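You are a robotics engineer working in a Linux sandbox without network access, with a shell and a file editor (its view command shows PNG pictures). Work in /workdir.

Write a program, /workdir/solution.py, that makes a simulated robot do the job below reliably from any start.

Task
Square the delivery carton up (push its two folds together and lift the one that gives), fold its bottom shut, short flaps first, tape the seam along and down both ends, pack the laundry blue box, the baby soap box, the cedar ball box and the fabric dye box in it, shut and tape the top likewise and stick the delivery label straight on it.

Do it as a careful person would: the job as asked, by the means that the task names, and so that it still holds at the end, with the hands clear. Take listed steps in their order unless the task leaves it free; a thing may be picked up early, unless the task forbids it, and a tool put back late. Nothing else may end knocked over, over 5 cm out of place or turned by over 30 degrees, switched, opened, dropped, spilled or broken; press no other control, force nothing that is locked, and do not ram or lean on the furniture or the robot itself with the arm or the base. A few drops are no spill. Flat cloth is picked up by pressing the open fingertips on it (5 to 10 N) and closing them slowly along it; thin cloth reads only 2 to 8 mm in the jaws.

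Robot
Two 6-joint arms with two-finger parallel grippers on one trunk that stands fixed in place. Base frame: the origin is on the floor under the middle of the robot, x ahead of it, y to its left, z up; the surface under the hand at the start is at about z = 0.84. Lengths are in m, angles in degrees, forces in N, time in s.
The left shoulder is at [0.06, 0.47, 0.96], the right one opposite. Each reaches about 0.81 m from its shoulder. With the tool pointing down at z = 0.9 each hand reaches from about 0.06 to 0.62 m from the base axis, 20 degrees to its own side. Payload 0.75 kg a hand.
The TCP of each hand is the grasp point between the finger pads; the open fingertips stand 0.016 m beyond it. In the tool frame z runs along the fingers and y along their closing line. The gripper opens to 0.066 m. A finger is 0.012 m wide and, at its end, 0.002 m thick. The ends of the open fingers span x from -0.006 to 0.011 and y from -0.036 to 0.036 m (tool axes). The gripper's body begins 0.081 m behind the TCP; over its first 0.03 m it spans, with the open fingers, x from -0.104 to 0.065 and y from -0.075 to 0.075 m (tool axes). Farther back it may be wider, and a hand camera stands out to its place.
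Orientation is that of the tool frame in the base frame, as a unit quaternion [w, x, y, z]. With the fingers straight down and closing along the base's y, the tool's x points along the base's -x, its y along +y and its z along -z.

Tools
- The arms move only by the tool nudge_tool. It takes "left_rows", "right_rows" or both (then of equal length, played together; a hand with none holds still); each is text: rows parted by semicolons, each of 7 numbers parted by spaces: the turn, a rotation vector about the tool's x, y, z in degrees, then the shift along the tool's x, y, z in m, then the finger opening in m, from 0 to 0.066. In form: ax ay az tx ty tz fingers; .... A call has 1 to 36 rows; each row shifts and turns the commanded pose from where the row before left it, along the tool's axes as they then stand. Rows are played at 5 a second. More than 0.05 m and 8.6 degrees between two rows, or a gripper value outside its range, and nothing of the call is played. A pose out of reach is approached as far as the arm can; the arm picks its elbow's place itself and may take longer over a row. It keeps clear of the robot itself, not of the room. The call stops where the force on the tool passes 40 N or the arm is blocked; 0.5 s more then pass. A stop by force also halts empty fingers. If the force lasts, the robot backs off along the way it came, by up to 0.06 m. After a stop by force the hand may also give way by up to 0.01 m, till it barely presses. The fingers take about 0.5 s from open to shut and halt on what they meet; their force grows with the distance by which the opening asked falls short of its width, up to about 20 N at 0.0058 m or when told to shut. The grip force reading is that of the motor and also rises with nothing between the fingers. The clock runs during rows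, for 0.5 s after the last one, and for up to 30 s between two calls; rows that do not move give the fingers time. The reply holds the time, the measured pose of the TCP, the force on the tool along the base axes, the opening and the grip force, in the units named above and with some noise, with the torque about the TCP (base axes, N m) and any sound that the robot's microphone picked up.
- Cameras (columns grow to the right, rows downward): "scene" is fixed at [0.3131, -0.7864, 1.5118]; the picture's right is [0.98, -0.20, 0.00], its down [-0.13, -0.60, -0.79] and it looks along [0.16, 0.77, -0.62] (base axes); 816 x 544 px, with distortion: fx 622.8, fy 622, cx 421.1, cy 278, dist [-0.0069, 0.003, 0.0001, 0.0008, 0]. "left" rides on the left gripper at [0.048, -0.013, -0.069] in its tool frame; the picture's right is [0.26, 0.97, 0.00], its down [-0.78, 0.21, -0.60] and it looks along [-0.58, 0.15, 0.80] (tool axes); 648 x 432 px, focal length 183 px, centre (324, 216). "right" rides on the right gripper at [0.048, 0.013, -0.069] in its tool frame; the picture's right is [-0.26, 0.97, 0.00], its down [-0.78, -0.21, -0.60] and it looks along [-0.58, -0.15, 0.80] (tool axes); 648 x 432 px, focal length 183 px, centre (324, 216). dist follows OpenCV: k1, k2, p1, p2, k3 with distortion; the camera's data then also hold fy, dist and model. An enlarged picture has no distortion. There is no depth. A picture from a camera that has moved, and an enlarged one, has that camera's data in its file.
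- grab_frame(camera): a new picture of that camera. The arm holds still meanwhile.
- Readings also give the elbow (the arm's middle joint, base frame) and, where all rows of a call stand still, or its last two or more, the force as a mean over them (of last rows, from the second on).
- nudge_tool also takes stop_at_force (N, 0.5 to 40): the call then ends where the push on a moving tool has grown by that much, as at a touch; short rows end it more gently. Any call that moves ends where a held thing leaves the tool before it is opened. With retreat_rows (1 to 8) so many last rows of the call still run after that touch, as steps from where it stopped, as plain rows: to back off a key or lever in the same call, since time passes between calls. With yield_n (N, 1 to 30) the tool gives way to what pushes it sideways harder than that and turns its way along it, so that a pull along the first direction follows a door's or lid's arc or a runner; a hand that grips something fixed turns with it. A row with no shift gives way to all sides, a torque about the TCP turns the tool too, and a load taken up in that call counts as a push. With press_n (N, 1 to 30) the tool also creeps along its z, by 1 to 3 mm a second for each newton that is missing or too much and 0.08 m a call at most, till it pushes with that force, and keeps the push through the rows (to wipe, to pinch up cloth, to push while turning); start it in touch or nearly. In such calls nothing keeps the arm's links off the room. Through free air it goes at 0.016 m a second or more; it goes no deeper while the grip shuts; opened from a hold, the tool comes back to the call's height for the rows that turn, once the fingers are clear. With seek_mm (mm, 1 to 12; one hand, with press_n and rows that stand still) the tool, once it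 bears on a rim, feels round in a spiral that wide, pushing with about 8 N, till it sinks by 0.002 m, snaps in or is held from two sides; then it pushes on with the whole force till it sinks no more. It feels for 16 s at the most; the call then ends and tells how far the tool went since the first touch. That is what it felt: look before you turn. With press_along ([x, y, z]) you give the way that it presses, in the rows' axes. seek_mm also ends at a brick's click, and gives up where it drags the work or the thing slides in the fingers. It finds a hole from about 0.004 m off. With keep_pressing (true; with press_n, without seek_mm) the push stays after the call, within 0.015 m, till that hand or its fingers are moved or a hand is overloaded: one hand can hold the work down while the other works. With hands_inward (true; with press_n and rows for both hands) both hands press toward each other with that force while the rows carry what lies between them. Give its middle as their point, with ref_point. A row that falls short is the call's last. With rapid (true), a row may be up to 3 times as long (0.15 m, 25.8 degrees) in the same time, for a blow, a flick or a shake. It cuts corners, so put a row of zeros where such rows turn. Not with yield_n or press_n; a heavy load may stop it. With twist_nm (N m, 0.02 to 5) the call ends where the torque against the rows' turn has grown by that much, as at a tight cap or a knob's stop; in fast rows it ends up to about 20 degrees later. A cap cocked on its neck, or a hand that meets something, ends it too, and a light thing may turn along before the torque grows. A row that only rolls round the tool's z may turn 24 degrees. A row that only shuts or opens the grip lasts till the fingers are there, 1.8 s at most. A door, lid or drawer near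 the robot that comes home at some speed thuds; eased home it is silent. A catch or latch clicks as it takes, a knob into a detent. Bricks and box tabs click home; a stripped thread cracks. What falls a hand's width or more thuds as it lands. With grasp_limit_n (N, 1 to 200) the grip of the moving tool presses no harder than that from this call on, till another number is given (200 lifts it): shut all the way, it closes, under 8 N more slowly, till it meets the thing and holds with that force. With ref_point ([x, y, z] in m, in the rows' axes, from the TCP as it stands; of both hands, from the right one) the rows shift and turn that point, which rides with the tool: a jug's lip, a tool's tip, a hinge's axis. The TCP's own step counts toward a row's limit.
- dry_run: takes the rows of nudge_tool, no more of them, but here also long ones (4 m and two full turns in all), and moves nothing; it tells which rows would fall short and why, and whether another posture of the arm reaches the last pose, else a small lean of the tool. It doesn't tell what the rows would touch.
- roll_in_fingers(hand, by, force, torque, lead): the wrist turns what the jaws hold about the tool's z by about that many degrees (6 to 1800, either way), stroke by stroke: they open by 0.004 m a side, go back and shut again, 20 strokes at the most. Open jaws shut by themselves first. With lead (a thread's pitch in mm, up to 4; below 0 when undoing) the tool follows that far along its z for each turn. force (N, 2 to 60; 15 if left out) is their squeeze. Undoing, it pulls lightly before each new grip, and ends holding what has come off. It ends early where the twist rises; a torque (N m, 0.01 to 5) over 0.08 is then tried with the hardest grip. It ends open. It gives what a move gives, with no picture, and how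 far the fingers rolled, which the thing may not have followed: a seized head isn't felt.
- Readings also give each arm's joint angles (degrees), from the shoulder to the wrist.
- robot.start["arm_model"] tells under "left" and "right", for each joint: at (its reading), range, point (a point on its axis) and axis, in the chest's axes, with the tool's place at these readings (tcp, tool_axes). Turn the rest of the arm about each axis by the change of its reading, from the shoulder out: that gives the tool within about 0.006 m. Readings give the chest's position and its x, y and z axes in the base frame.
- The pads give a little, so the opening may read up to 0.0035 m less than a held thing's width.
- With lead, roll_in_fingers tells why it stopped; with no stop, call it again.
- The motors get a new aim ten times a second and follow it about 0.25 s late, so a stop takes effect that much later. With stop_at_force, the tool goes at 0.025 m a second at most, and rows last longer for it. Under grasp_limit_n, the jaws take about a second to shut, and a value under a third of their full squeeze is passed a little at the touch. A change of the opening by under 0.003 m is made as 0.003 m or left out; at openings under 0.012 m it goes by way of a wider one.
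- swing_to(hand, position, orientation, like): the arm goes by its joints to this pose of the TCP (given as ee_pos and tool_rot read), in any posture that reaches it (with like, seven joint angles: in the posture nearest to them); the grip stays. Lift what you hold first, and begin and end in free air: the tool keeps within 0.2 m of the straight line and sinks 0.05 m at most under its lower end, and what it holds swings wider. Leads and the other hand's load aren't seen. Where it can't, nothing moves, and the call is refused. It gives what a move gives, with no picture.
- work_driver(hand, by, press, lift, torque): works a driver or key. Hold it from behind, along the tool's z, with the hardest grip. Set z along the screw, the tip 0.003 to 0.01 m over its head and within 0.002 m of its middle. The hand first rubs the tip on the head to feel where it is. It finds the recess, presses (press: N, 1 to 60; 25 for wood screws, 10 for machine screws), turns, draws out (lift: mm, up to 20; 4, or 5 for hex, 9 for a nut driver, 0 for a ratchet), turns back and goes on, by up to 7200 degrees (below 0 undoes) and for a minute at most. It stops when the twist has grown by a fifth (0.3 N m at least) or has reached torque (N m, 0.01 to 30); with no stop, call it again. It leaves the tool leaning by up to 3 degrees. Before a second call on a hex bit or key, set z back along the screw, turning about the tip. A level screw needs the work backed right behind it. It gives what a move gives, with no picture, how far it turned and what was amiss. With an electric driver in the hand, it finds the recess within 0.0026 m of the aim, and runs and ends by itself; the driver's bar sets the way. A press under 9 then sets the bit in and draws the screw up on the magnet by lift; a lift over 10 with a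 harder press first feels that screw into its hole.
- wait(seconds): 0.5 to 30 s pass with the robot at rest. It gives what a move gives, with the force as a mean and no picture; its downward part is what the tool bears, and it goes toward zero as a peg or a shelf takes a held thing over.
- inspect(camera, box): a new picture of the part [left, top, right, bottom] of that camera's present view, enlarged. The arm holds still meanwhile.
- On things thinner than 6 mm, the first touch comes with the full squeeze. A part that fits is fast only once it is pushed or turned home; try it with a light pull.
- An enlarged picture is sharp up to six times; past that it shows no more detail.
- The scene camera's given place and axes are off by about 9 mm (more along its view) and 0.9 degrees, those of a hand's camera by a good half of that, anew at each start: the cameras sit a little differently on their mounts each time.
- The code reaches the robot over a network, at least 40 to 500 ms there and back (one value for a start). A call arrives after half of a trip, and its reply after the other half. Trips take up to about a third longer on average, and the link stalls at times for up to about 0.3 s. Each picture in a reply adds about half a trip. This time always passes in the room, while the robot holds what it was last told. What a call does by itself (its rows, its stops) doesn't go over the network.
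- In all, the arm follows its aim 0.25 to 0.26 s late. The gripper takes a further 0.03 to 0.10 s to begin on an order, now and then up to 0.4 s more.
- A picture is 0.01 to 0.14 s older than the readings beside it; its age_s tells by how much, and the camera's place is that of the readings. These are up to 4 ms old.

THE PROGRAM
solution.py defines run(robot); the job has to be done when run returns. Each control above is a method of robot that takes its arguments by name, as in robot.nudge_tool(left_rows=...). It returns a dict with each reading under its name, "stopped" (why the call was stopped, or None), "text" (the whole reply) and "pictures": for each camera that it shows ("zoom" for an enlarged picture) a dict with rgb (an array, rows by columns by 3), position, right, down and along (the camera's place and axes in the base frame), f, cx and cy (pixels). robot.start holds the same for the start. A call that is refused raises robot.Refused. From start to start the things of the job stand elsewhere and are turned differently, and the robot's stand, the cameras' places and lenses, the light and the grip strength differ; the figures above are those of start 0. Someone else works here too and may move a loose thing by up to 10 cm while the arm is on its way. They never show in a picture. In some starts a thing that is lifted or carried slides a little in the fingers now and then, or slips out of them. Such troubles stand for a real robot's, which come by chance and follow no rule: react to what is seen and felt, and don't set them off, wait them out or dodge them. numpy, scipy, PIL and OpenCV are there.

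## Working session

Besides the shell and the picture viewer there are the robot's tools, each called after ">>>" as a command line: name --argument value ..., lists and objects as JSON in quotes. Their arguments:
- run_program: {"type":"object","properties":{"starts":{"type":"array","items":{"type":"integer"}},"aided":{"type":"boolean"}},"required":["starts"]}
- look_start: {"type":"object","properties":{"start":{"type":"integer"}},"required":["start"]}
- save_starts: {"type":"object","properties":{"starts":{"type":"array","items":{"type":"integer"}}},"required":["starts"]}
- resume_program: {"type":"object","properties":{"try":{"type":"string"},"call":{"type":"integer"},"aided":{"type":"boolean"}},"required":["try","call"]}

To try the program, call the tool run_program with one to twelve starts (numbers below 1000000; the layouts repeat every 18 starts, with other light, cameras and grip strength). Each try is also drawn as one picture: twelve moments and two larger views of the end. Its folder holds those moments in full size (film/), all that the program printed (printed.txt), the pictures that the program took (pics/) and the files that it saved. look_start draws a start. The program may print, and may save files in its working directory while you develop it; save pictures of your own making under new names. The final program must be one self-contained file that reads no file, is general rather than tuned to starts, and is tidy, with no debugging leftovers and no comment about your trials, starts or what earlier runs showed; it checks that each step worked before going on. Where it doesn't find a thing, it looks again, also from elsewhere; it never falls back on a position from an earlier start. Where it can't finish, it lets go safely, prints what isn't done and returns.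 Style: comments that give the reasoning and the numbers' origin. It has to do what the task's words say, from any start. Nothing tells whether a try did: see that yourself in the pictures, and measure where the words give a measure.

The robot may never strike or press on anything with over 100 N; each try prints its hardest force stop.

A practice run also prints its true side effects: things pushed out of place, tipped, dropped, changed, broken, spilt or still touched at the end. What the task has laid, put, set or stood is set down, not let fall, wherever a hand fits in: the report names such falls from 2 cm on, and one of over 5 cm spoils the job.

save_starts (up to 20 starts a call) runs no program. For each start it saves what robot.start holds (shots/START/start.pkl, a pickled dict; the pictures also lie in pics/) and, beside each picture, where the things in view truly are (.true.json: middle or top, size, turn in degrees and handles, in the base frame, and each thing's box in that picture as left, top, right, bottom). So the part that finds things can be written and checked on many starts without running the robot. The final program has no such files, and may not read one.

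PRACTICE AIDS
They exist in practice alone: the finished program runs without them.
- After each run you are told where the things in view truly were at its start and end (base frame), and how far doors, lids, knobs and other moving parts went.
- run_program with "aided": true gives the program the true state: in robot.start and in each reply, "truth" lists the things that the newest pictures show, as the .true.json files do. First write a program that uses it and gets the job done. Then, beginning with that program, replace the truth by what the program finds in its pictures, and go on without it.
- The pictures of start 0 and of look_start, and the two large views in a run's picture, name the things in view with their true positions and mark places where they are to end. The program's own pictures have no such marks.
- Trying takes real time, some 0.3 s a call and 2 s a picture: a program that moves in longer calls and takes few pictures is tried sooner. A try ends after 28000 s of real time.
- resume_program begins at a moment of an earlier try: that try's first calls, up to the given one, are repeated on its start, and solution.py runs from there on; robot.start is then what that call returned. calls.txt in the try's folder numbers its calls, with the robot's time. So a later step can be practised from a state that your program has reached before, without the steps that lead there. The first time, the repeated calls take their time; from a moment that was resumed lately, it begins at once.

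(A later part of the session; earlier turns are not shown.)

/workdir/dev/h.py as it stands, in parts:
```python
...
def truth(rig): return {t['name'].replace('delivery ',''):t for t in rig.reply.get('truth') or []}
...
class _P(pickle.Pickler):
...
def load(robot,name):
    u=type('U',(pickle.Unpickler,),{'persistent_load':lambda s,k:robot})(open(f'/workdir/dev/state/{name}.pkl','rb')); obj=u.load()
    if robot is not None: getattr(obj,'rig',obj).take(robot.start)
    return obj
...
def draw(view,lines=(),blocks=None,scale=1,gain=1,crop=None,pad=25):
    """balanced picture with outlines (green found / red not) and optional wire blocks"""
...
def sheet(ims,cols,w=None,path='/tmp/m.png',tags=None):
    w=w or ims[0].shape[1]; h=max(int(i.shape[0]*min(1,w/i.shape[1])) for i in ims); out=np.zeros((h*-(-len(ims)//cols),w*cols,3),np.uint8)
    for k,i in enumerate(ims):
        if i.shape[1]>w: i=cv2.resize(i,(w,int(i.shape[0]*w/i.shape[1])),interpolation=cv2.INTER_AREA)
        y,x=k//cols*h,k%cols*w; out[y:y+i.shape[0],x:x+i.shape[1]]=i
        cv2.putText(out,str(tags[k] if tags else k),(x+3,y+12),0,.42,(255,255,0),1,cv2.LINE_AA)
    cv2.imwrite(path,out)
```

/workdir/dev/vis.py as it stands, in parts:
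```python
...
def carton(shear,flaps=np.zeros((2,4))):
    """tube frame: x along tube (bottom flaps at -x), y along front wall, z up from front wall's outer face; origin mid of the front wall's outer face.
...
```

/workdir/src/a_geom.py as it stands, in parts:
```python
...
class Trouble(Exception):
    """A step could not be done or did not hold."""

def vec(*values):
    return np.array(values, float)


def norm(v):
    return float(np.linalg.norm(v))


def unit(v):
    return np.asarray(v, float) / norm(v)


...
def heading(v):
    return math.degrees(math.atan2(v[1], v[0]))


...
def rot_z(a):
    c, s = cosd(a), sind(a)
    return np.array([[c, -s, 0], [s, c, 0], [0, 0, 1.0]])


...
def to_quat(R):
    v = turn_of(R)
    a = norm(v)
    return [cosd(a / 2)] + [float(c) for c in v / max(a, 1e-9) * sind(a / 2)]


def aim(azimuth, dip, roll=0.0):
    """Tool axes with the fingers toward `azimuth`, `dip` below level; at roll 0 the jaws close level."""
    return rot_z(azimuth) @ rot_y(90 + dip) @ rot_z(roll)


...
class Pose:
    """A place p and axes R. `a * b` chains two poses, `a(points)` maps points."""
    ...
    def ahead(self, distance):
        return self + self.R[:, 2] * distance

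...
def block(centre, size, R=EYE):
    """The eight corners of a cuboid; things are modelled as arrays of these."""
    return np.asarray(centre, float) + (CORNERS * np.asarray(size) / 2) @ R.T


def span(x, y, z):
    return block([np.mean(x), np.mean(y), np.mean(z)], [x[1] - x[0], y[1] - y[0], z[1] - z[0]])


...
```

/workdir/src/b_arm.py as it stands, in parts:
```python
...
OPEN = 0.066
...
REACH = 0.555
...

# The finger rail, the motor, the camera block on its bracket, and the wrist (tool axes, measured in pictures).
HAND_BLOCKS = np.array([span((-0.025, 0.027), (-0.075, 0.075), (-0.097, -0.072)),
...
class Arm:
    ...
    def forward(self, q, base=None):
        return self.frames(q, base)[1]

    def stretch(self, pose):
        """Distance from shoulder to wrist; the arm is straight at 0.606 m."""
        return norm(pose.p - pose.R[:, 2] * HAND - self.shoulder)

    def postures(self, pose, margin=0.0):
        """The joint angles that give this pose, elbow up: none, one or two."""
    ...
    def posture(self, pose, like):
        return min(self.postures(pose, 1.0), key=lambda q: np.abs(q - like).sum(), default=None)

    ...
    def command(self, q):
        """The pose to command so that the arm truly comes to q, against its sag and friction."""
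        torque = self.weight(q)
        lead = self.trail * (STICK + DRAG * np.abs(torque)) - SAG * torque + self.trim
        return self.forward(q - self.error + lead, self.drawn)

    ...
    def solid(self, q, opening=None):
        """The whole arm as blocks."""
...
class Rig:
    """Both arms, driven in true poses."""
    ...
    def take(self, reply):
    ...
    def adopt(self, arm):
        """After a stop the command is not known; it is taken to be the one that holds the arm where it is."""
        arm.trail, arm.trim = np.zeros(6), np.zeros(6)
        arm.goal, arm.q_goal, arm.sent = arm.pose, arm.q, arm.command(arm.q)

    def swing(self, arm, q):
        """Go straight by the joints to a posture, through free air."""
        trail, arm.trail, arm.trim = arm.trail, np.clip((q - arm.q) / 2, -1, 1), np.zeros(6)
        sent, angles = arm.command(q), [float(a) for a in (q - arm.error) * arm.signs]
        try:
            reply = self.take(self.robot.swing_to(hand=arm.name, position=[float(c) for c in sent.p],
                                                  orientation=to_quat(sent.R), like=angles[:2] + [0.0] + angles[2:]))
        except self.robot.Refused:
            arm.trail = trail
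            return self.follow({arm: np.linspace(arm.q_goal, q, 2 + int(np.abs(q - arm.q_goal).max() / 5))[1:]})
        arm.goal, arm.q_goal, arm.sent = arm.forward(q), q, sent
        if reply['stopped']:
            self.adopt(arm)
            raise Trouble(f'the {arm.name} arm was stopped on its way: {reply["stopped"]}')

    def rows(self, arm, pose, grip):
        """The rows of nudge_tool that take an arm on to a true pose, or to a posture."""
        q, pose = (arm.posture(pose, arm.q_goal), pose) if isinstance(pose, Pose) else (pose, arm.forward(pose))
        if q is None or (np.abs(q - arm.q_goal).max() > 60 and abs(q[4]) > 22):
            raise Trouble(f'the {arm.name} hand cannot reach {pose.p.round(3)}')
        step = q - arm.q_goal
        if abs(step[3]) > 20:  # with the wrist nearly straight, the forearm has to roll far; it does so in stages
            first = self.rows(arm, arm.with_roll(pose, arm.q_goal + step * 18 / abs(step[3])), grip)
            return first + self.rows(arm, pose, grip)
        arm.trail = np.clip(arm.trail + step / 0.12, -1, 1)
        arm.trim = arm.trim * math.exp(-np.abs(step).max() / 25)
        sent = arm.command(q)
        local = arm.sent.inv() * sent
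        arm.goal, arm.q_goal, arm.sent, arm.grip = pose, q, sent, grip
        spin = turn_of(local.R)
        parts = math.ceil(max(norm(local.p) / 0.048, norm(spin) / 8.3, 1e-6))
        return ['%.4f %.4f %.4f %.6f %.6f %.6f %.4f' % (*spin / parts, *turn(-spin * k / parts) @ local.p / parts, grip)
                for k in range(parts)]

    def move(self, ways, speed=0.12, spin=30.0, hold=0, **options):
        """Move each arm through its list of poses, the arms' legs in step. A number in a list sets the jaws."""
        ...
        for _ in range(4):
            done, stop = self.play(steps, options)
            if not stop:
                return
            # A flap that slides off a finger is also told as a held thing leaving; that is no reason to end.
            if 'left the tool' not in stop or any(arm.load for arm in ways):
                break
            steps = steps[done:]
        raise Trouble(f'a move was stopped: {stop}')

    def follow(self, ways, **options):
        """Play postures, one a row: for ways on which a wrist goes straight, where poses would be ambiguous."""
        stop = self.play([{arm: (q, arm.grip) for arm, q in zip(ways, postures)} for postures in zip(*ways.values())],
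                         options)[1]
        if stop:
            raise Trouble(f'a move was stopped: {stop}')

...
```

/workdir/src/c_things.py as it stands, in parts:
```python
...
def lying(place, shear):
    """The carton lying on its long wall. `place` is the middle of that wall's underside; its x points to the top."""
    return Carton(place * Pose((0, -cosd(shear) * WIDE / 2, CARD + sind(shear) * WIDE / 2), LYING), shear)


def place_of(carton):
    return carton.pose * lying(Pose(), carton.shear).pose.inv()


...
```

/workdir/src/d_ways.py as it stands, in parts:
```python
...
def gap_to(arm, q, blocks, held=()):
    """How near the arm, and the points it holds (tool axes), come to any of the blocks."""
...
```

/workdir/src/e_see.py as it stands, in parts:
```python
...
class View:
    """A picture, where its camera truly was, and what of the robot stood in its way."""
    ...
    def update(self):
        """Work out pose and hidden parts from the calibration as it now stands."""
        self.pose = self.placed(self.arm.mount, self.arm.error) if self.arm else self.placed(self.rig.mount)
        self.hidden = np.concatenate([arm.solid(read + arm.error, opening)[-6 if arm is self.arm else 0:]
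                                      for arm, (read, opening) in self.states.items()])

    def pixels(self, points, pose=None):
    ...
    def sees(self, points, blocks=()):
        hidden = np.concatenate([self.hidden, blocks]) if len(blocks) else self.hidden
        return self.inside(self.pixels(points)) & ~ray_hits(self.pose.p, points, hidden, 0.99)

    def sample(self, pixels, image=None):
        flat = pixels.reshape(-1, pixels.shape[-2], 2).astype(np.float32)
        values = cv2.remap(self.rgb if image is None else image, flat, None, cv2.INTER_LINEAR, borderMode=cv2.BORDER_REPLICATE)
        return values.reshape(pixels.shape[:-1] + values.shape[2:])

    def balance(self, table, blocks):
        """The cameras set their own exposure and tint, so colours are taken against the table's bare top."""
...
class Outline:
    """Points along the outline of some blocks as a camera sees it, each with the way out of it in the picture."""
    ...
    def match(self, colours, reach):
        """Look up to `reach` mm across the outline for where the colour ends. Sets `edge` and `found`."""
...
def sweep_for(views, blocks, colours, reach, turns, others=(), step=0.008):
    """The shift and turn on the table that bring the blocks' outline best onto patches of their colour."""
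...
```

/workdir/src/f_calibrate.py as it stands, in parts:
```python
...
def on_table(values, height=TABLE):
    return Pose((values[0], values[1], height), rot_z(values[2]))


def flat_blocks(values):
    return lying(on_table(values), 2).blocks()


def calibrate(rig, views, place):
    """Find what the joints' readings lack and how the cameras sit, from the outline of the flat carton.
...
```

```bash
cd /workdir; df -h /workdir | tail -1
python3 - <<'E'
s=open('src/f_calibrate.py').read()
s=s.replace("FOOT*","").replace("FOOT=1\n","")
s+='''

def calibration_postures(arm, target, blocks, count=9):
    """Postures as unlike each other as can be from which the hand's camera sees the target, in a handy order."""
    random, found = np.random.default_rng(0), []
    while len(found) < 150:
        R = aim(random.uniform(-130, 130), random.uniform(10, 100), random.choice([0, 0, 90, -90, 180]) + random.uniform(-30, 30))
        # A camera has a free view along the fingers and a little toward the camera block.
        sight = R @ unit(vec(-0.3, 0, 1) + random.uniform(-0.25, 0.25, 3))
        pose = Pose(target - sight * random.uniform(0.17, 0.32), R)
        if pose.p[2] > TABLE + 0.15 and arm.stretch(pose) < REACH - 0.01:
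            found += [q for q in arm.postures(pose, 20) if 15 < abs(q[4]) < 100 and abs(q[3]) < 120
                      and gap_to(arm, q, blocks) > 0.04]
    scaled = np.array(found) * vec(2, 2, 2, 0.7, 1, 0.7)
    apart = np.linalg.norm(scaled[:, None] - scaled, axis=2)
    chosen = [0]
    while len(chosen) < count:
        chosen.append(apart[:, chosen].min(1).argmax())
    way = [arm.q]
    while chosen:
        chosen.sort(key=lambda index: -np.abs(found[index] - way[-1]).max())
        way.append(found[chosen.pop()])
    return way[1:]
'''
open('src/f_calibrate.py','w').write(s)
s=open('src/a_geom.py').read()
s=s.replace('''def vec(*values)''','''class Stopped(Trouble):
    """The robot ended a move early."""


def vec(*values)''',1)
open('src/a_geom.py','w').write(s)
s=open('src/b_arm.py').read()
s=s.replace("raise Trouble(f'the {arm.name} arm was stopped","raise Stopped(f'the {arm.name} arm was stopped").replace("raise Trouble(f'a move was stopped","raise Stopped(f'a move was stopped")
open('src/b_arm.py','w').write(s)
E
cat > src/h_look.py <<'E'
from f_calibrate import *
# ---------------------------------------------------------------- looking

PLATFORM = span((-0.3, 0.2), (-0.7, 0.7), (0.7, 0.833))  # what the arms stand on
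WORK_AREA = vec(0.47, -0.1, TABLE)  # the middle of what both hands reach; the search for the carton starts here
TABLE_POINTS = np.array([(x, y, TABLE) for x in np.arange(0.28, 0.8, 0.015) for y in np.arange(-0.8, 0.4, 0.015)])


class Looking:
    def blocks(self, without=None):
        """Everything that stands in the room, as far as it is known."""
        return np.concatenate([self.room, self.things(without)])

    def things(self, without=None):
        known = [thing for thing in self.known() if thing is not without]
        return np.concatenate([np.zeros((0, 8, 3))] + [thing.blocks() for thing in known])

    def travel(self, arm, pose, grip=None, like=None):
        if grip is not None and grip != arm.grip:
            self.rig.move({arm: float(grip)})
        for tries_left in (2, 1, 0):
            try:
                return travel(self.rig, arm, pose, self.blocks(), like, self.held[arm.name])
            except Stopped:
                if not tries_left:
                    raise

    def rest(self, arm):
        """Fold the arm up at its own side, out of the other one's way and of the scene camera's view."""
        q = vec(15 * arm.side, -25, 110, 0, 70, 0)
        self.travel(arm, arm.forward(q), None if arm.load else OPEN, q)

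    def shot(self, camera):
        view = View(self.rig.take(self.robot.grab_frame(camera=camera))['pictures'][camera], self.rig, camera)
        view.balance(self.bare, self.things())
        return view

    def watch(self, arm, point, distance, swerve=0, dip=50):
        """Take a picture of a point from about that far, from the arm's own side or `swerve` degrees round."""
        other = self.rig.arms[arm is self.left]
        blocks = np.concatenate([self.blocks(), other.solid(other.q)])
        toward = heading(point - arm.shoulder) + swerve
        for more, steeper, round_ in itertools.product((0, 0.05, 0.1, 0.18), (0, -15, 15, -28), (0, -20, 20)):
            pose = Pose(point, aim(toward + round_, dip + steeper)).ahead(-distance - more)
            q = arm.posture(pose, vec(0, 0, 90, 0, 0, 0))
            if q is not None and arm.stretch(pose) < REACH and gap_to(arm, q, blocks, self.held[arm.name]) > 0.035:
                if norm(pose.p - arm.pose.p) > 0.01 or np.abs(q - arm.q).max() > 5:
                    self.travel(arm, pose, None if arm.load else OPEN, q)
                break
        return self.shot(arm.name)

    def find_flat_carton(self):
        """Find the flat carton, and calibrate the arms and the cameras on it."""
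        rig = self.rig
        for swerve in (0, 25, -25):
            views = [self.watch(arm, WORK_AREA, 0.36, swerve * arm.side, 55) for arm in rig.arms] + [self.shot('scene')]
            start = vec(WORK_AREA[0], WORK_AREA[1] + WIDE / 2, 0)
            found = sweep_for(views, flat_blocks(start), ['card'], 0.24, range(-24, 25, 8), step=0.012) * on_table(start)
            place = vec(*found.p[:2], heading(found.R[:, 0]))
            self.carton = lying(found, 2)
            views = []
            for arm, other in (rig.arms, rig.arms[::-1]):
                self.rest(other)
                if arm is self.left:
                    self.rest(arm)
                    views.append(self.shot('scene'))
                for q in calibration_postures(arm, self.carton.pose.p, self.blocks()):
                    self.travel(arm, arm.forward(q), like=q)
                    views.append(self.shot(arm.name))
            place, agreement = calibrate(rig, views, place)
            rig.take({})
            for arm in rig.arms:
                arm.q_goal, arm.goal = arm.q, arm.pose
            self.carton = lying(on_table(place), 2)
            print('calibrated', place, np.round(agreement, 2))
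            if min(np.sort(agreement[1:10])[2], np.sort(agreement[10:])[2]) > 0.75:
                return views
        raise Trouble('the flat carton was not found')
E
cat > src/z_job.py <<'E'
from q_label import *
# ---------------------------------------------------------------- the job


class Job(Looking, Squaring, Closing, Taping, Turning, Packing, Labelling):
    def __init__(self, robot):
        self.robot, self.rig = robot, Rig(robot)
        self.left, self.right = self.rig.arms
        self.held = {'left': (), 'right': ()}
        self.carton = None
        # Till the table has been surveyed, the hands keep 0.1 m above it, and clear of its far side.
        self.room = np.array([PLATFORM, span((0.2, 1.1), (-0.9, 0.9), (0.7, TABLE + 0.1)), span((0.68, 1.1), (-0.9, 0.9), (0.7, 1.3))])
        self.bare = TABLE_POINTS

    def known(self):
        return [self.carton] if self.carton else []
E
cat > dev/rec.py <<'E'
"""dev: keeps the raw pictures with the views so that they can be pickled small"""
from h import *
import e_see,io
_init=View.__init__
def _i(s,picture,rig,camera): _init(s,picture,rig,camera); s.png=cv2.imencode('.png',picture['rgb'])[1]; s.truth=dict(truth(rig)); s.camera=camera
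View.__init__=_i
def _get(s):
    d=dict(vars(s)); k=np.unravel_index(s.raw.sum(2).argmax(),s.raw.shape[:2]); d['gain']=s.rgb[k]/s.raw[k]; del d['raw'],d['rgb']; return d
def _set(s,d):
    vars(s).update(d); s.raw=cv2.GaussianBlur(cv2.imdecode(s.png,1).astype(np.float32),(0,0),.7); s.rgb=(s.raw*s.gain).astype(np.float32)
View.__getstate__=_get; View.__setstate__=_set
def dump(obj,path,rig):
    r=rig.reply; rig.reply={'truth':r.get('truth')}; _P(open(path,'wb')).dump(obj); rig.reply=r
def undump(path,robot=None): return type('U',(pickle.Unpickler,),{'persistent_load':lambda s,k:robot})(open(path,'rb')).load()
import h; _P=h._P
E
cat > solution.py <<'E'
import sys; sys.path.insert(0,'/workdir/dev')
from rec import *
def run(robot):
    j=Job(robot); t=time.time()
    V=j.find_flat_carton(); c=place_of(j.carton).p
    for a in j.rig.arms: print(a.error.round(1))
    G=c+vec(.02,-.36,.02); B=c+vec(0,.255,.02)
    X_=[j.watch(j.right,G,.22,0,70),j.watch(j.right,G,.22,40,50)]; j.rest(j.right)
    X_+=[j.watch(j.left,B,.22,0,65),j.watch(j.left,B,.22,35,45)]; j.rest(j.left); X_.append(j.shot('scene'))
    dump((j,V,X_),'survey.pkl',j.rig); print(robot._n,time.time()-t)
E
python3 -c "
import sys; sys.path.insert(0,'/workdir/dev')
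from rec import *
class R0: pass
r=R0(); r.start=pickle.load(open('/workdir/shots/4/start.pkl','rb')); j=Job(r)
for a in j.rig.arms:
    t=time.time(); print(np.round(calibration_postures(a,vec(.545,-.24,.845),j.blocks())),time.time()-t); print(a.forward(vec(15*a.side,-25,110,0,70,0)).p)
"
```

```text
/dev/vda        252G  2.4G   79G   3% /
[[ -35.   35.   63.  -57.   54.  -25.]
 [ -54.   18.   91.  -10.   19.  -12.]
 [ -77.   32.   72.   70.   45.   17.]
 [ -35.   32.   71.  -52.   39.   91.]
 [ -75.   28.   79. -110.  -31.   -1.]
 [ -41.   31.   64.  -44.   40. -134.]
 [ -72.   32.   69.   54.   28. -155.]
 [ -43.   31.   72.  113.  -41.  145.]
 [ -67.   26.   75.   40.   24.  150.]] 2.5878241062164307
[0.36  0.55  1.102]
[[  16.  -11.  106.   10.   62.   58.]
 [  46.   23.   67.  -25.   90.   92.]
 [   4.   24.   72.   33.   93.   -9.]
 [  61.  -10.  120.  -57.   69.  -51.]
 [   2.  -30.  129.   24.   46. -112.]
 [ -22.   10.   96.   45.   83. -131.]
 [  65.   29.   70.  -50.   88. -145.]
 [ -12.   -9.  121. -117.  -62.  -83.]
 [  71.   23.   78.  118.  -82.   32.]] 0.13323116302490234
[ 0.36  -0.55   1.102]
```

```bash
cd /workdir; python3 - <<'E'
s=open('src/f_calibrate.py').read()
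s=s.replace("    while len(found) < 150:\n","    for _ in range(4000):\n").replace("random.uniform(0.17, 0.32)","random.uniform(0.17, 0.4)")
s=s.replace("if pose.p[2] > TABLE + 0.15 and","if len(found) < 200 and TABLE + 0.15 < pose.p[2] < TABLE + 0.33 and")
s=s.replace("    scaled = np.array(found)","    if len(found) < 2 * count:\n        raise Trouble(f'the {arm.name} hand cannot get a view of the carton')\n    scaled = np.array(found)")
open('src/f_calibrate.py','w').write(s)
E
```

```text
(no output)
```

>>> run_program --starts '[4,6,17]' --aided true

```text
start 4: the program ran to its end; ended at 96 s after 66 calls; force stops 0; side effects: none; picture: runs/087_start4/film.png
truly, at the start (base frame, m): laundry blue box middle [0.535, 0.15, 0.869], turned -90.0 degrees; delivery carton inside top [0.5, -0.165, 0.918], turned -90.0 degrees; baby soap box middle [0.535, 0.04, 0.868], turned -90.0 degrees; cedar ball box middle [0.45, 0.15, 0.87], turned -90.0 degrees; fabric dye box middle [0.45, 0.04, 0.867], turned -90.0 degrees; delivery label middle [0.66, 0.095, 0.926], turned -90.0 degrees; delivery carton front bottom flap middle [0.456, -0.165, 0.842], turned to 0.0 degrees (shut 90.0, open 0.0); delivery carton left bottom flap middle [0.46, -0.13, 0.848], turned to 0.0 degrees (shut 90.0, open 0.0); delivery carton back bottom flap middle [0.456, -0.315, 0.851], turned to 0.0 degrees (shut 90.0, open 0.0); delivery carton left wall middle [0.545, -0.13, 0.848], turned to 2.0 degrees (shut 90.0, open 0.0); delivery carton back wall middle [0.545, -0.315, 0.851], turned to 178.0 degrees (shut 90.0, open 0.0); delivery carton left top flap middle [0.63, -0.13, 0.848], turned to 0.0 degrees (shut 90.0, open 0.0); delivery carton front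 top flap middle [0.634, -0.165, 0.842], turned to 0.0 degrees (shut 90.0, open 0.0); delivery carton back top flap middle [0.634, -0.315, 0.851], turned to 0.0 degrees (shut 90.0, open 0.0)
truly, at the end (base frame, m): delivery carton middle [0.545, -0.165, 0.842], turned -90.0 degrees; laundry blue box middle [0.535, 0.15, 0.869], turned -90.0 degrees; delivery carton inside top [0.5, -0.165, 0.918], turned -90.0 degrees; baby soap box middle [0.535, 0.04, 0.868], turned -90.0 degrees; cedar ball box middle [0.45, 0.15, 0.87], turned -90.0 degrees; fabric dye box middle [0.45, 0.04, 0.867], turned -90.0 degrees; delivery label middle [0.66, 0.095, 0.926], turned -90.0 degrees; red tape gun middle [0.565, -0.543, 0.88], turned 1.0 degrees; tape gun board middle [0.565, -0.545, 0.845], turned -89.0 degrees; delivery carton right bottom flap middle [0.46, -0.35, 0.844], turned to -0.0 degrees (shut 90.0, open 0.0); delivery carton back bottom flap middle [0.456, -0.315, 0.851], turned to 0.0 degrees (shut 90.0, open 0.0); delivery carton right wall middle [0.545, -0.35, 0.844], turned to 2.0 degrees (shut 90.0, open 0.0); delivery carton back wall middle [0.545, -0.315, 0.851], turned to 178.0 degrees (shut 90.0, open 0.0); delivery carton back top flap middle [0.634, -0.315, 0.851], turned to 0.0 degrees (shut 90.0, open 0.0)
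truly, parts that move: delivery carton front bottom flap turns from 90 (shut) to 0 (open) degrees: 0 at the start, 0 to 0 on the way, 0 at the end; delivery carton left bottom flap turns from 90 (shut) to 0 (open) degrees: 0 at the start, 0 to 0 on the way, 0 at the end; delivery carton back bottom flap turns from 90 (shut) to 0 (open) degrees: 0 at the start, 0 to 0 on the way, 0 at the end; delivery carton left wall turns from 90 (shut) to 0 (open) degrees: 2 at the start, 2 to 2 on the way, 2 at the end; delivery carton back wall turns from 90 (shut) to 0 (open) degrees: 178 at the start, 178 to 178 on the way, 178 at the end; delivery carton left top flap turns from 90 (shut) to 0 (open) degrees: 0 at the start, 0 to 0 on the way, 0 at the end; delivery carton front top flap turns from 90 (shut) to 0 (open) degrees: 0 at the start, 0 to 0 on the way, 0 at the end; delivery carton back top flap turns from 90 (shut) to 0 (open) degrees: 0 at the start, 0 to 0 on the way, 0 at the end
calibrated [ 0.546 -0.17  -0.508] [1.   0.96 0.03 0.96 0.8  0.7  0.96 1.   0.86 0.97 1.   1.   1.   0.78 0.82 0.83 0.94 0.99 1.  ]
[-1.4  0.4 -0.5  3.  -1.   0.2]
[-0.6 -0.   0.1  0.2  0.8  1.6]
67 69.47546052932739

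start 6: the program ran to its end; ended at 106 s after 71 calls; force stops 0; side effects: none; picture: runs/087_start6/film.png
truly, at the start (base frame, m): laundry blue box middle [0.437, 0.286, 0.869], turned -88.0 degrees; delivery carton inside top [0.4, -0.015, 0.918], turned -90.0 degrees; baby soap box middle [0.439, 0.177, 0.868], turned -88.0 degrees; cedar ball box middle [0.352, 0.284, 0.87], turned -88.0 degrees; fabric dye box middle [0.354, 0.174, 0.867], turned -88.0 degrees; delivery label middle [0.563, 0.235, 0.926], turned -88.0 degrees; delivery carton front bottom flap middle [0.356, -0.015, 0.842], turned to 0.0 degrees (shut 90.0, open 0.0); delivery carton left bottom flap middle [0.36, 0.02, 0.848], turned to 0.0 degrees (shut 90.0, open 0.0); delivery carton back bottom flap middle [0.356, -0.165, 0.851], turned to 0.0 degrees (shut 90.0, open 0.0); delivery carton right bottom flap middle [0.36, -0.2, 0.844], turned to -0.0 degrees (shut 90.0, open 0.0); delivery carton left wall middle [0.445, 0.02, 0.848], turned to 2.0 degrees (shut 90.0, open 0.0); delivery carton back wall middle [0.445, -0.165, 0.851], turned to 178.0 degrees (shut 90.0, open 0.0); delivery carton right wall middle [0.445, -0.2, 0.844], turned to 2.0 degrees (shut 90.0, open 0.0); goods board middle [0.483, 0.233, 0.845], turned -88.0 degrees; delivery carton left top flap middle [0.53, 0.02, 0.848], turned to 0.0 degrees (shut 90.0, open 0.0); delivery carton front top flap middle [0.534, -0.015, 0.842], turned to 0.0 degrees (shut 90.0, open 0.0)
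truly, at the end (base frame, m): delivery carton middle [0.445, -0.015, 0.842], turned -90.0 degrees; laundry blue box middle [0.437, 0.286, 0.869], turned -88.0 degrees; delivery carton inside top [0.4, -0.015, 0.918], turned -90.0 degrees; baby soap box middle [0.439, 0.177, 0.868], turned -88.0 degrees; cedar ball box middle [0.352, 0.284, 0.87], turned -88.0 degrees; fabric dye box middle [0.354, 0.174, 0.867], turned -88.0 degrees; delivery label middle [0.563, 0.235, 0.926], turned -88.0 degrees; red tape gun middle [0.476, -0.379, 0.88], turned 1.0 degrees; tape gun board middle [0.477, -0.381, 0.845], turned -89.0 degrees; delivery carton right bottom flap middle [0.36, -0.2, 0.844], turned to -0.0 degrees (shut 90.0, open 0.0); goods board middle [0.483, 0.233, 0.845], turned -88.0 degrees; delivery carton right wall middle [0.445, -0.2, 0.844], turned to 2.0 degrees (shut 90.0, open 0.0)
truly, parts that move: delivery carton front bottom flap turns from 90 (shut) to 0 (open) degrees: 0 at the start, 0 to 0 on the way, 0 at the end; delivery carton left bottom flap turns from 90 (shut) to 0 (open) degrees: 0 at the start, 0 to 0 on the way, 0 at the end; delivery carton back bottom flap turns from 90 (shut) to 0 (open) degrees: 0 at the start, 0 to 0 on the way, 0 at the end; delivery carton right bottom flap turns from 90 (shut) to 0 (open) degrees: -0 at the start, -0 to -0 on the way, -0 at the end; delivery carton left wall turns from 90 (shut) to 0 (open) degrees: 2 at the start, 2 to 2 on the way, 2 at the end; delivery carton back wall turns from 90 (shut) to 0 (open) degrees: 178 at the start, 178 to 178 on the way, 178 at the end; delivery carton right wall turns from 90 (shut) to 0 (open) degrees: 2 at the start, 2 to 2 on the way, 2 at the end; delivery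 carton left top flap turns from 90 (shut) to 0 (open) degrees: 0 at the start, 0 to 0 on the way, 0 at the end
calibrated [ 0.455 -0.023 -0.97 ] [1.   0.93 0.8  0.97 0.89 0.93 0.83 0.99 0.94 0.87 0.85 0.86 0.97 0.88 0.99 1.   1.   0.   0.24]
[-1.9  0.8 -0.5  2.8 -4.6 -2.2]
[-0.7  0.2 -0.1 -0.7 -0.2 -3.1]
72 75.58441090583801

start 17: the program ran to its end; ended at 125 s after 69 calls; force stops 0; side effects: none; picture: runs/087_start17/film.png
truly, at the start (base frame, m): delivery carton middle [0.445, -0.115, 0.842], turned -90.0 degrees; laundry blue box middle [0.435, 0.2, 0.869], turned -90.0 degrees; delivery carton inside top [0.4, -0.115, 0.918], turned -90.0 degrees; baby soap box middle [0.435, 0.09, 0.868], turned -90.0 degrees; cedar ball box middle [0.35, 0.2, 0.87], turned -90.0 degrees; fabric dye box middle [0.35, 0.09, 0.867], turned -90.0 degrees; delivery label middle [0.56, 0.145, 0.926], turned -90.0 degrees; delivery carton front bottom flap middle [0.356, -0.115, 0.842], turned to 0.0 degrees (shut 90.0, open 0.0); delivery carton back bottom flap middle [0.356, -0.265, 0.851], turned to 0.0 degrees (shut 90.0, open 0.0); delivery carton left bottom flap middle [0.36, -0.08, 0.848], turned to 0.0 degrees (shut 90.0, open 0.0); delivery carton back wall middle [0.445, -0.265, 0.851], turned to 178.0 degrees (shut 90.0, open 0.0); delivery carton left wall middle [0.445, -0.08, 0.848], turned to 2.0 degrees (shut 90.0, open 0.0); goods board middle [0.48, 0.145, 0.845], turned -90.0 degrees; delivery carton front top flap middle [0.534, -0.115, 0.842], turned to 0.0 degrees (shut 90.0, open 0.0); delivery carton back top flap middle [0.534, -0.265, 0.851], turned to 0.0 degrees (shut 90.0, open 0.0); delivery carton left top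 flap middle [0.53, -0.08, 0.848], turned to 0.0 degrees (shut 90.0, open 0.0)
truly, at the end (base frame, m): delivery carton middle [0.445, -0.115, 0.842], turned -90.0 degrees; laundry blue box middle [0.435, 0.2, 0.869], turned -90.0 degrees; delivery carton inside top [0.4, -0.115, 0.918], turned -90.0 degrees; baby soap box middle [0.435, 0.09, 0.868], turned -90.0 degrees; cedar ball box middle [0.35, 0.2, 0.87], turned -90.0 degrees; fabric dye box middle [0.35, 0.09, 0.867], turned -90.0 degrees; delivery label middle [0.56, 0.145, 0.926], turned -90.0 degrees; red tape gun middle [0.475, -0.49, 0.88], turned -2.0 degrees; tape gun board middle [0.475, -0.492, 0.845], turned -92.0 degrees; delivery carton right wall middle [0.445, -0.3, 0.844], turned to 2.0 degrees (shut 90.0, open 0.0); delivery carton back bottom flap middle [0.356, -0.265, 0.851], turned to 0.0 degrees (shut 90.0, open 0.0); delivery carton back wall middle [0.445, -0.265, 0.851], turned to 178.0 degrees (shut 90.0, open 0.0); delivery carton right top flap middle [0.53, -0.3, 0.844], turned to -0.0 degrees (shut 90.0, open 0.0); delivery carton back top flap middle [0.534, -0.265, 0.851], turned to 0.0 degrees (shut 90.0, open 0.0)
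truly, parts that move: delivery carton front bottom flap turns from 90 (shut) to 0 (open) degrees: 0 at the start, 0 to 0 on the way, 0 at the end; delivery carton back bottom flap turns from 90 (shut) to 0 (open) degrees: 0 at the start, 0 to 0 on the way, 0 at the end; delivery carton left bottom flap turns from 90 (shut) to 0 (open) degrees: 0 at the start, 0 to 0 on the way, 0 at the end; delivery carton back wall turns from 90 (shut) to 0 (open) degrees: 178 at the start, 178 to 178 on the way, 178 at the end; delivery carton left wall turns from 90 (shut) to 0 (open) degrees: 2 at the start, 2 to 2 on the way, 2 at the end; delivery carton front top flap turns from 90 (shut) to 0 (open) degrees: 0 at the start, 0 to 0 on the way, 0 at the end; delivery carton back top flap turns from 90 (shut) to 0 (open) degrees: 0 at the start, 0 to 0 on the way, 0 at the end; delivery carton left top flap turns from 90 (shut) to 0 (open) degrees: 0 at the start, 0 to 0 on the way, 0 at the end
calibrated [ 0.443 -0.118 -0.401] [1.   0.98 0.95 1.   0.81 0.8  0.81 1.   0.96 0.95 0.82 0.89 1.   0.86 0.02 0.79 1.   0.86 0.95]
[ 0.4  0.1 -0.2 -2.4  0.1  2.6]
[-1.4 -0.4  0.   2.1  2.5 -1.4]
70 81.57760715484619
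```

```bash
cd /workdir/dev; cat > t1.py <<'E'
from rec import *
ims=[];tags=[]
for s,I in ((4,(2,5,13)),(6,(2,17,18)),(17,(4,14,15))):
    j,V,X_=undump(f'/workdir/runs/087_start{s}/survey.pkl'); B=j.carton.blocks()
    for i in I: ims.append(draw(V[i],[Outline(V[i],B,step=.012).match(['card'],3)])); tags.append((s,i))
sheet(ims,3,520,tags=tags)
E
python3 t1.py
```

```text
(no output)
```

View /tmp/m.png

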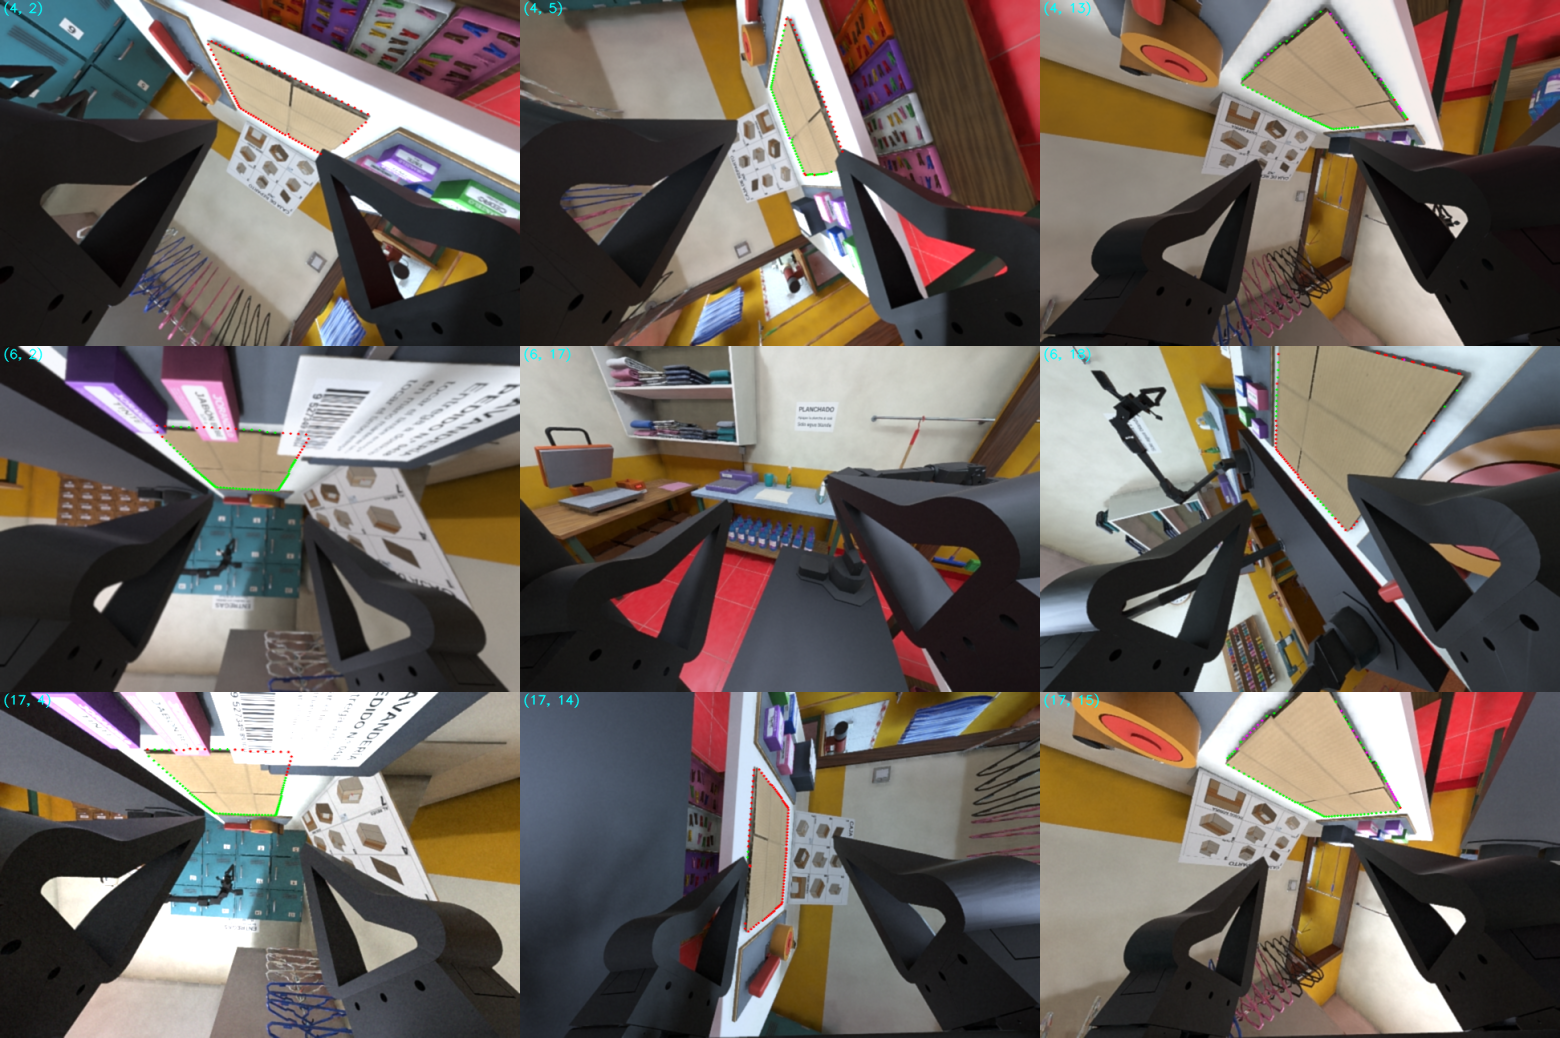

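```bash
cd /workdir/dev; cat > t1.py <<'E'
from rec import *
ch=lambda c:np.log(c[...,::2]+3)-np.log(c[...,1:2]+3)
for s in (4,6,17):
    j,V,X_=undump(f'/workdir/runs/087_start{s}/survey.pkl'); B=j.carton.blocks(); c=B.mean((0,1))
    P=c+np.array([(x,y,.005) for x in np.arange(-.1,.1,.02) for y in np.arange(-.15,.15,.02)])
    W=c*(1,1,0)+np.array([(x,y,TABLE) for x in (-.16,-.15,-.14,.15,.17,.19) for y in np.arange(-.17,.17,.02)])
    o={'scene':[],'left':[],'right':[]}
    for v in V+X_:
        a=P[v.sees(P)]; b=W[v.sees(W,B)]
        if len(a)<10 or len(b)<10: continue
        A=np.median(v.sample(v.pixels(a),v.raw),0); T=np.median(v.sample(v.pixels(b),v.raw),0)
        o[v.camera].append(np.r_[ch(A),A.mean(),ch(T),T.mean()])
    for k,r in o.items():
        r=np.array(r); print(s,k,len(r),'card',r.mean(0)[:2],'sd',r.std(0)[:2],'bright',r[:,2].min().round(),r[:,2].max().round(),'table',r.mean(0)[3:5],'sd',r.std(0)[3:5],r[:,5].min().round(),r[:,5].max().round(),'ratio',(r[:,2]/r[:,5]).min().round(2),(r[:,2]/r[:,5]).max().round(2))
    if s==6: print([v.states[j.right][0].round() for v in V[15:]]); j.right.q=vec(-15,-25,110,0,70,0); j.carton=lying(Pose((.445,-.015,.84)),2); print(np.round(calibration_postures(j.right,j.carton.pose.p,j.blocks())))
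E
python3 t1.py; sed -n 46,58p ../runs/087_start6/calls.txt | cut -c1-330
```

```text
4 scene 2 card [ 0.085 -0.222] sd [0.001 0.001] bright 133.0 133.0 table [-0.075  0.031] sd [0.001 0.001] 218.0 218.0 ratio 0.61 0.61
4 left 9 card [ 0.097 -0.211] sd [0.005 0.006] bright 151.0 186.0 table [-0.034  0.005] sd [0.018 0.006] 229.0 254.0 ratio 0.64 0.73
4 right 11 card [ 0.105 -0.209] sd [0.004 0.007] bright 146.0 177.0 table [-0.037  0.011] sd [0.017 0.007] 225.0 255.0 ratio 0.64 0.7
6 scene 2 card [ 0.126 -0.254] sd [0. 0.] bright 118.0 118.0 table [-0.06   0.003] sd [0.001 0.   ] 195.0 195.0 ratio 0.6 0.6
6 left 11 card [ 0.15  -0.249] sd [0.006 0.009] bright 120.0 155.0 table [-0.008 -0.005] sd [0.005 0.005] 182.0 252.0 ratio 0.58 0.66
6 right 9 card [ 0.116 -0.222] sd [0.006 0.006] bright 142.0 153.0 table [-0.036  0.016] sd [0.008 0.007] 222.0 249.0 ratio 0.59 0.66
[array([ 94., -69., 154., 113., -55.,  46.]), array([ 89.,  -0., 116., 114., -78., 100.]), array([110.,   4.,  81.,  58.,  -5., 108.]), array([  0.,  30.,  69.,  55.,  99., 152.])]
[[  40.  -52.  153.   -8.   24.  -19.]
 [ -12.    7.  108.   48.   87. -114.]
 [  93.   32.   64.  -63.   92. -145.]
 [ 112.   -5.  140.  -89.   69. -144.]
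 [   4.    3.  110. -114.  -79. -118.]
 [   4.   28.   65.   47.   92.  103.]
 [  -1.  -24.  132.   68.   60.  112.]
 [ 107.    1.  106.  -43.   86.  128.]
 [  85.    2.  113.  113.  -75.   98.]]
17 scene 2 card [ 0.129 -0.25 ] sd [0.    0.002] bright 156.0 156.0 table [-0.02  -0.012] sd [0.    0.001] 234.0 234.0 ratio 0.67 0.67
17 left 11 card [ 0.113 -0.24 ] sd [0.006 0.01 ] bright 141.0 171.0 table [-0.035 -0.003] sd [0.015 0.004] 216.0 252.0 ratio 0.62 0.68
17 right 11 card [ 0.151 -0.257] sd [0.004 0.009] bright 139.0 176.0 table [ 0.001 -0.023] sd [0.004 0.008] 231.0 254.0 ratio 0.6 0.7
46 71.5 s nudge_tool
47 73.5 s swing_to
48 77.2 s swing_to
49 77.2 s grab_frame
50 79.4 s swing_to
51 79.5 s grab_frame
52 83.8 s nudge_tool
53 84.8 s nudge_tool
54 84.9 s grab_frame
55 87.1 s swing_to
56 89.2 s swing_to
57 89.2 s grab_frame
58 95.0 s swing_to
```

```bash
cd /workdir
python3 - <<'E'
s=open('src/b_arm.py').read()
old=s[s.index("    def swing(self, arm, q):"):s.index("    def rows(self, arm, pose, grip):")]
new='''    def swing(self, arm, q):
        """Go straight by the joints to a posture, through free air."""
        trail, arm.trail, arm.trim = arm.trail, np.clip((q - arm.q) / 2, -1, 1), np.zeros(6)
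        sent, angles = arm.command(q), [float(a) for a in (q - arm.error) * arm.signs]
        try:
            reply = self.take(self.robot.swing_to(hand=arm.name, position=[float(c) for c in sent.p],
                                                  orientation=to_quat(sent.R), like=angles[:2] + [0.0] + angles[2:]))
        except self.robot.Refused as refusal:
            # It refuses wide arcs, and ways close by the other arm. Rows cannot pass the straight wrist.
            print('refused', arm.name, arm.q_goal.round(), q.round(), refusal)
            arm.trail, far = trail, np.abs(q - arm.q_goal).max()
            if far < 60 and q[4] * arm.q_goal[4] > 0:
                return self.follow({arm: np.linspace(arm.q_goal, q, 2 + int(far / 5))[1:]})
            if far < 25:
                raise Stopped(f'the {arm.name} arm cannot swing: {refusal}')
            between = max((arm.q_goal + (q - arm.q_goal) * share for share in (0.4, 0.6)), key=lambda at: abs(at[4]))
            self.swing(arm, between)
            return self.swing(arm, q)
        arm.goal, arm.q_goal, arm.sent = arm.forward(q), q, sent
        if reply['stopped'] or norm(arm.pose.p - arm.goal.p) > 0.03:
            self.adopt(arm)
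            raise Stopped(f'the {arm.name} arm was stopped on its way: {reply["stopped"]}')

'''
s=s.replace(old,new); open('src/b_arm.py','w').write(s)
s=open('src/f_calibrate.py').read()
s=s.replace("""        if len(found) < 200 and TABLE + 0.15 < pose.p[2] < TABLE + 0.33 and arm.stretch(pose) < REACH - 0.01:
            found += [q for q in arm.postures(pose, 20) if 15 < abs(q[4]) < 100 and abs(q[3]) < 120
""","""        if (len(found) < 200 and sight[2] < -0.5 and TABLE + 0.15 < pose.p[2] < TABLE + 0.33
                and arm.stretch(pose) < REACH - 0.01):
            found += [q for q in arm.postures(pose, 20) if 15 < q[4] < 100 and abs(q[3]) < 120
""").replace("range(4000)","range(8000)")
open('src/f_calibrate.py','w').write(s)
E
cd dev; cat > t1.py <<'E'
from rec import *
ims=[]
for s,I in ((17,(0,1,2)),(6,(0,3,4))):
    j,V,X_=undump(f'/workdir/runs/087_start{s}/survey.pkl')
    for i in I:
        v=X_[i]; v.rgb=v.raw/200; T={**X_[0].truth,**X_[2].truth}; t=T['red tape gun' if i<2 else 'goods board']
        ims.append(draw(v,crop=block(t['centre'],(.36,.2,.06)) if i<4 else block((.46,0,.85),(.4,.9,.05)),scale=540,pad=5))
sheet(ims,3,540)
E
python3 t1.py
```

```text
(no output)
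```

View /tmp/m.png

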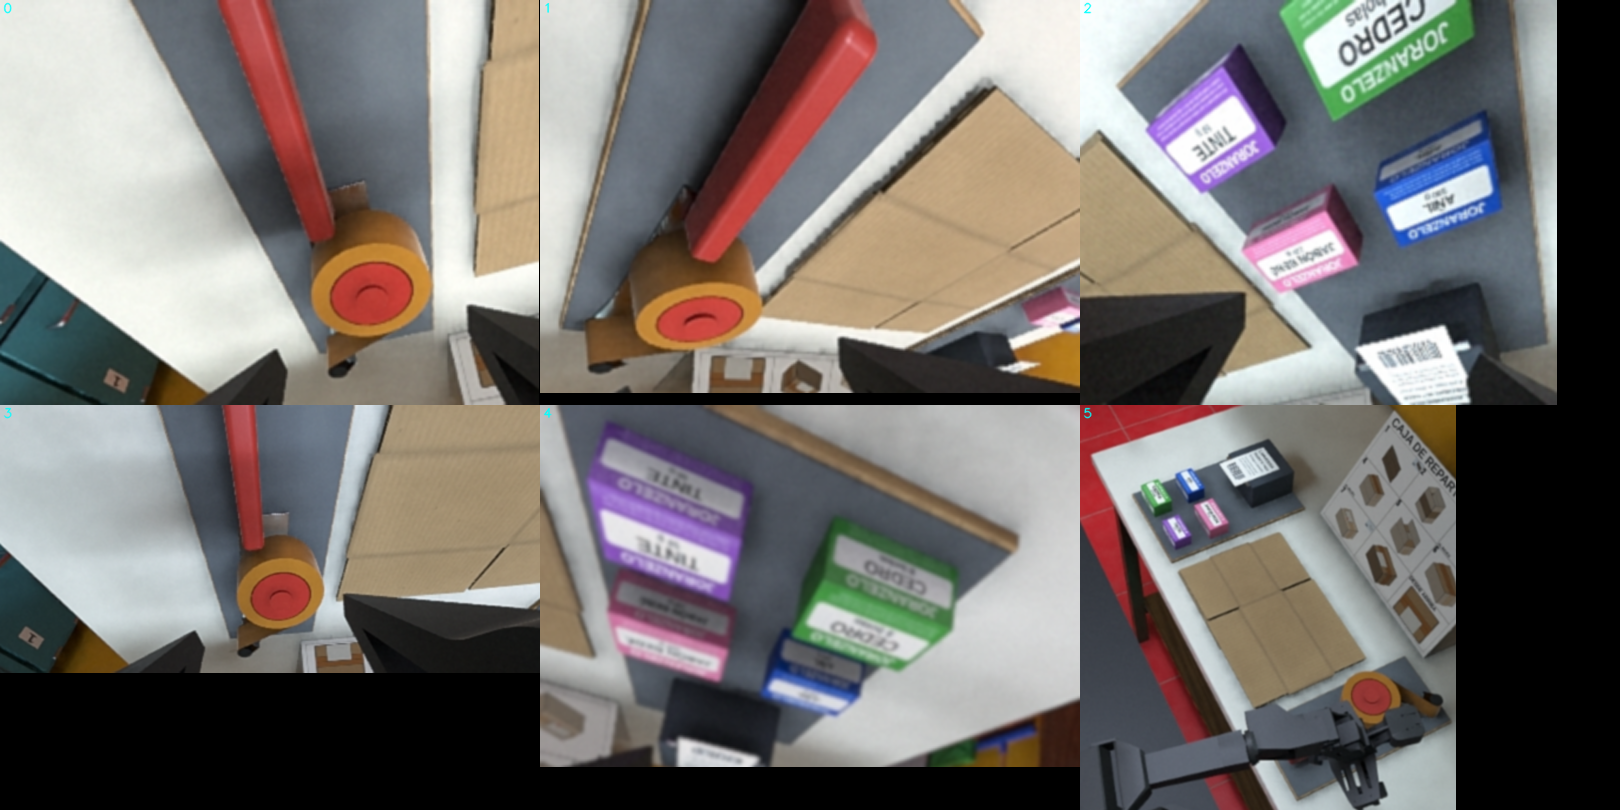

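```bash
cd /workdir/dev; cat > t1.py <<'E'
from rec import *
ch=lambda c:np.log(c[...,::2]+4)-np.log(c[...,1:2]+4)
C={}
def pix(v,B,others=()):
    m=np.zeros(v.raw.shape[:2],np.uint8)
    for b in B: cv2.fillConvexPoly(m,cv2.convexHull(v.pixels(b).astype(np.int32)),1)
    for b in list(others)+list(v.hidden):
        if ((b-v.pose.p)@v.pose.R[:,2]).min()>.003: cv2.fillConvexPoly(m,cv2.convexHull(v.pixels(b).astype(np.int32)),0)
    return v.raw[cv2.erode(m,np.ones((5,5)))>0]
for s in (4,6,17):
    j,V,X_=undump(f'/workdir/runs/087_start{s}/survey.pkl'); T={**X_[0].truth,**X_[2].truth,**X_[4].truth}; d=(place_of(j.carton).p-T['carton']['centre'])*(1,1,0)
    P=lambda n:Pose(T[n]['centre']+d,rot_z(T[n]['yaw'])); Bx=lambda n:P(n)(block((0,0,0),T[n]['size']))[None]
    N=[n for n in T if n.endswith('box')]
    for v in X_:
        if v.camera!='right':
            for n in N: C.setdefault(n,[]).append(pix(v,Bx(n),[Bx(m)[0] for m in N if m!=n]))
            C.setdefault('board',[]).append(pix(v,Bx('goods board'),[Bx(m)[0] for m in N+['label feeder','label']]))
            C.setdefault('feeder',[]).append(pix(v,Bx('label feeder'),Bx('label')))
            C.setdefault('label',[]).append(pix(v,Bx('label')))
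        if v.camera=='right':
            G=P('red tape gun'); C.setdefault('handle',[]).append(pix(v,G(GUN_BLOCKS[:1]))); 
            C.setdefault('roll',[]).append(pix(v,G(block(ROLL,(.07,.07,.048))[None])))
        C.setdefault('card',[]).append(pix(v,j.carton.blocks()))
im=np.full((700,700,3),255,np.uint8)
for k in np.arange(-1.5,1.6,.5):
    a=int(350+k*200); cv2.line(im,(a,0),(a,700),(200,200,200)); cv2.line(im,(0,a),(700,a),(200,200,200)); cv2.putText(im,str(k),(a,695),0,.4,(0,0,0)); cv2.putText(im,str(-k),(0,a),0,.4,(0,0,0))
for n,L in C.items():
    a=np.concatenate(L); a=a[np.random.default_rng(0).permutation(len(a))[:3000]]; c=ch(a)
    for (x,y),col in zip(c,a): cv2.circle(im,(int(350+x*200),int(350-y*200)),1,tuple(int(t) for t in col[::-1]),-1)
    print(n,np.percentile(c,[5,50,95],axis=0).T.round(2).tolist(),np.percentile(a.mean(1),[2,20,50,80,98]).round())
cv2.imwrite('/tmp/m.png',im)
E
python3 t1.py
```

```text
handle [[0.46, 0.87, 1.03], [-0.1, -0.02, 0.05]] [ 36.  46.  85. 114. 129.]
roll [[0.31, 0.49, 1.09], [-0.86, -0.46, -0.05]] [ 50.  73.  98. 117. 142.]
card [[0.08, 0.12, 0.16], [-0.27, -0.23, -0.2]] [113. 133. 146. 163. 179.]
laundry blue box [[-0.67, -0.15, -0.01], [0.0, 0.26, 0.76]] [ 48.  86. 126. 206. 253.]
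baby soap box [[-0.05, 0.21, 0.56], [0.01, 0.16, 0.35]] [ 54.  94. 160. 219. 254.]
cedar ball box [[-0.7, -0.24, -0.01], [-0.66, -0.18, 0.04]] [ 53.  93. 133. 199. 253.]
fabric dye box [[-0.05, 0.12, 0.37], [0.0, 0.3, 0.71]] [ 50. 124. 167. 226. 255.]
board [[-0.14, -0.1, 0.11], [-0.19, 0.1, 0.13]] [ 63.  83.  96. 110. 145.]
feeder [[-0.18, -0.12, -0.05], [0.07, 0.14, 0.19]] [ 25.  34.  44.  67. 115.]
label [[-0.07, -0.02, 0.0], [-0.0, 0.01, 0.05]] [149. 198. 231. 249. 255.]
```

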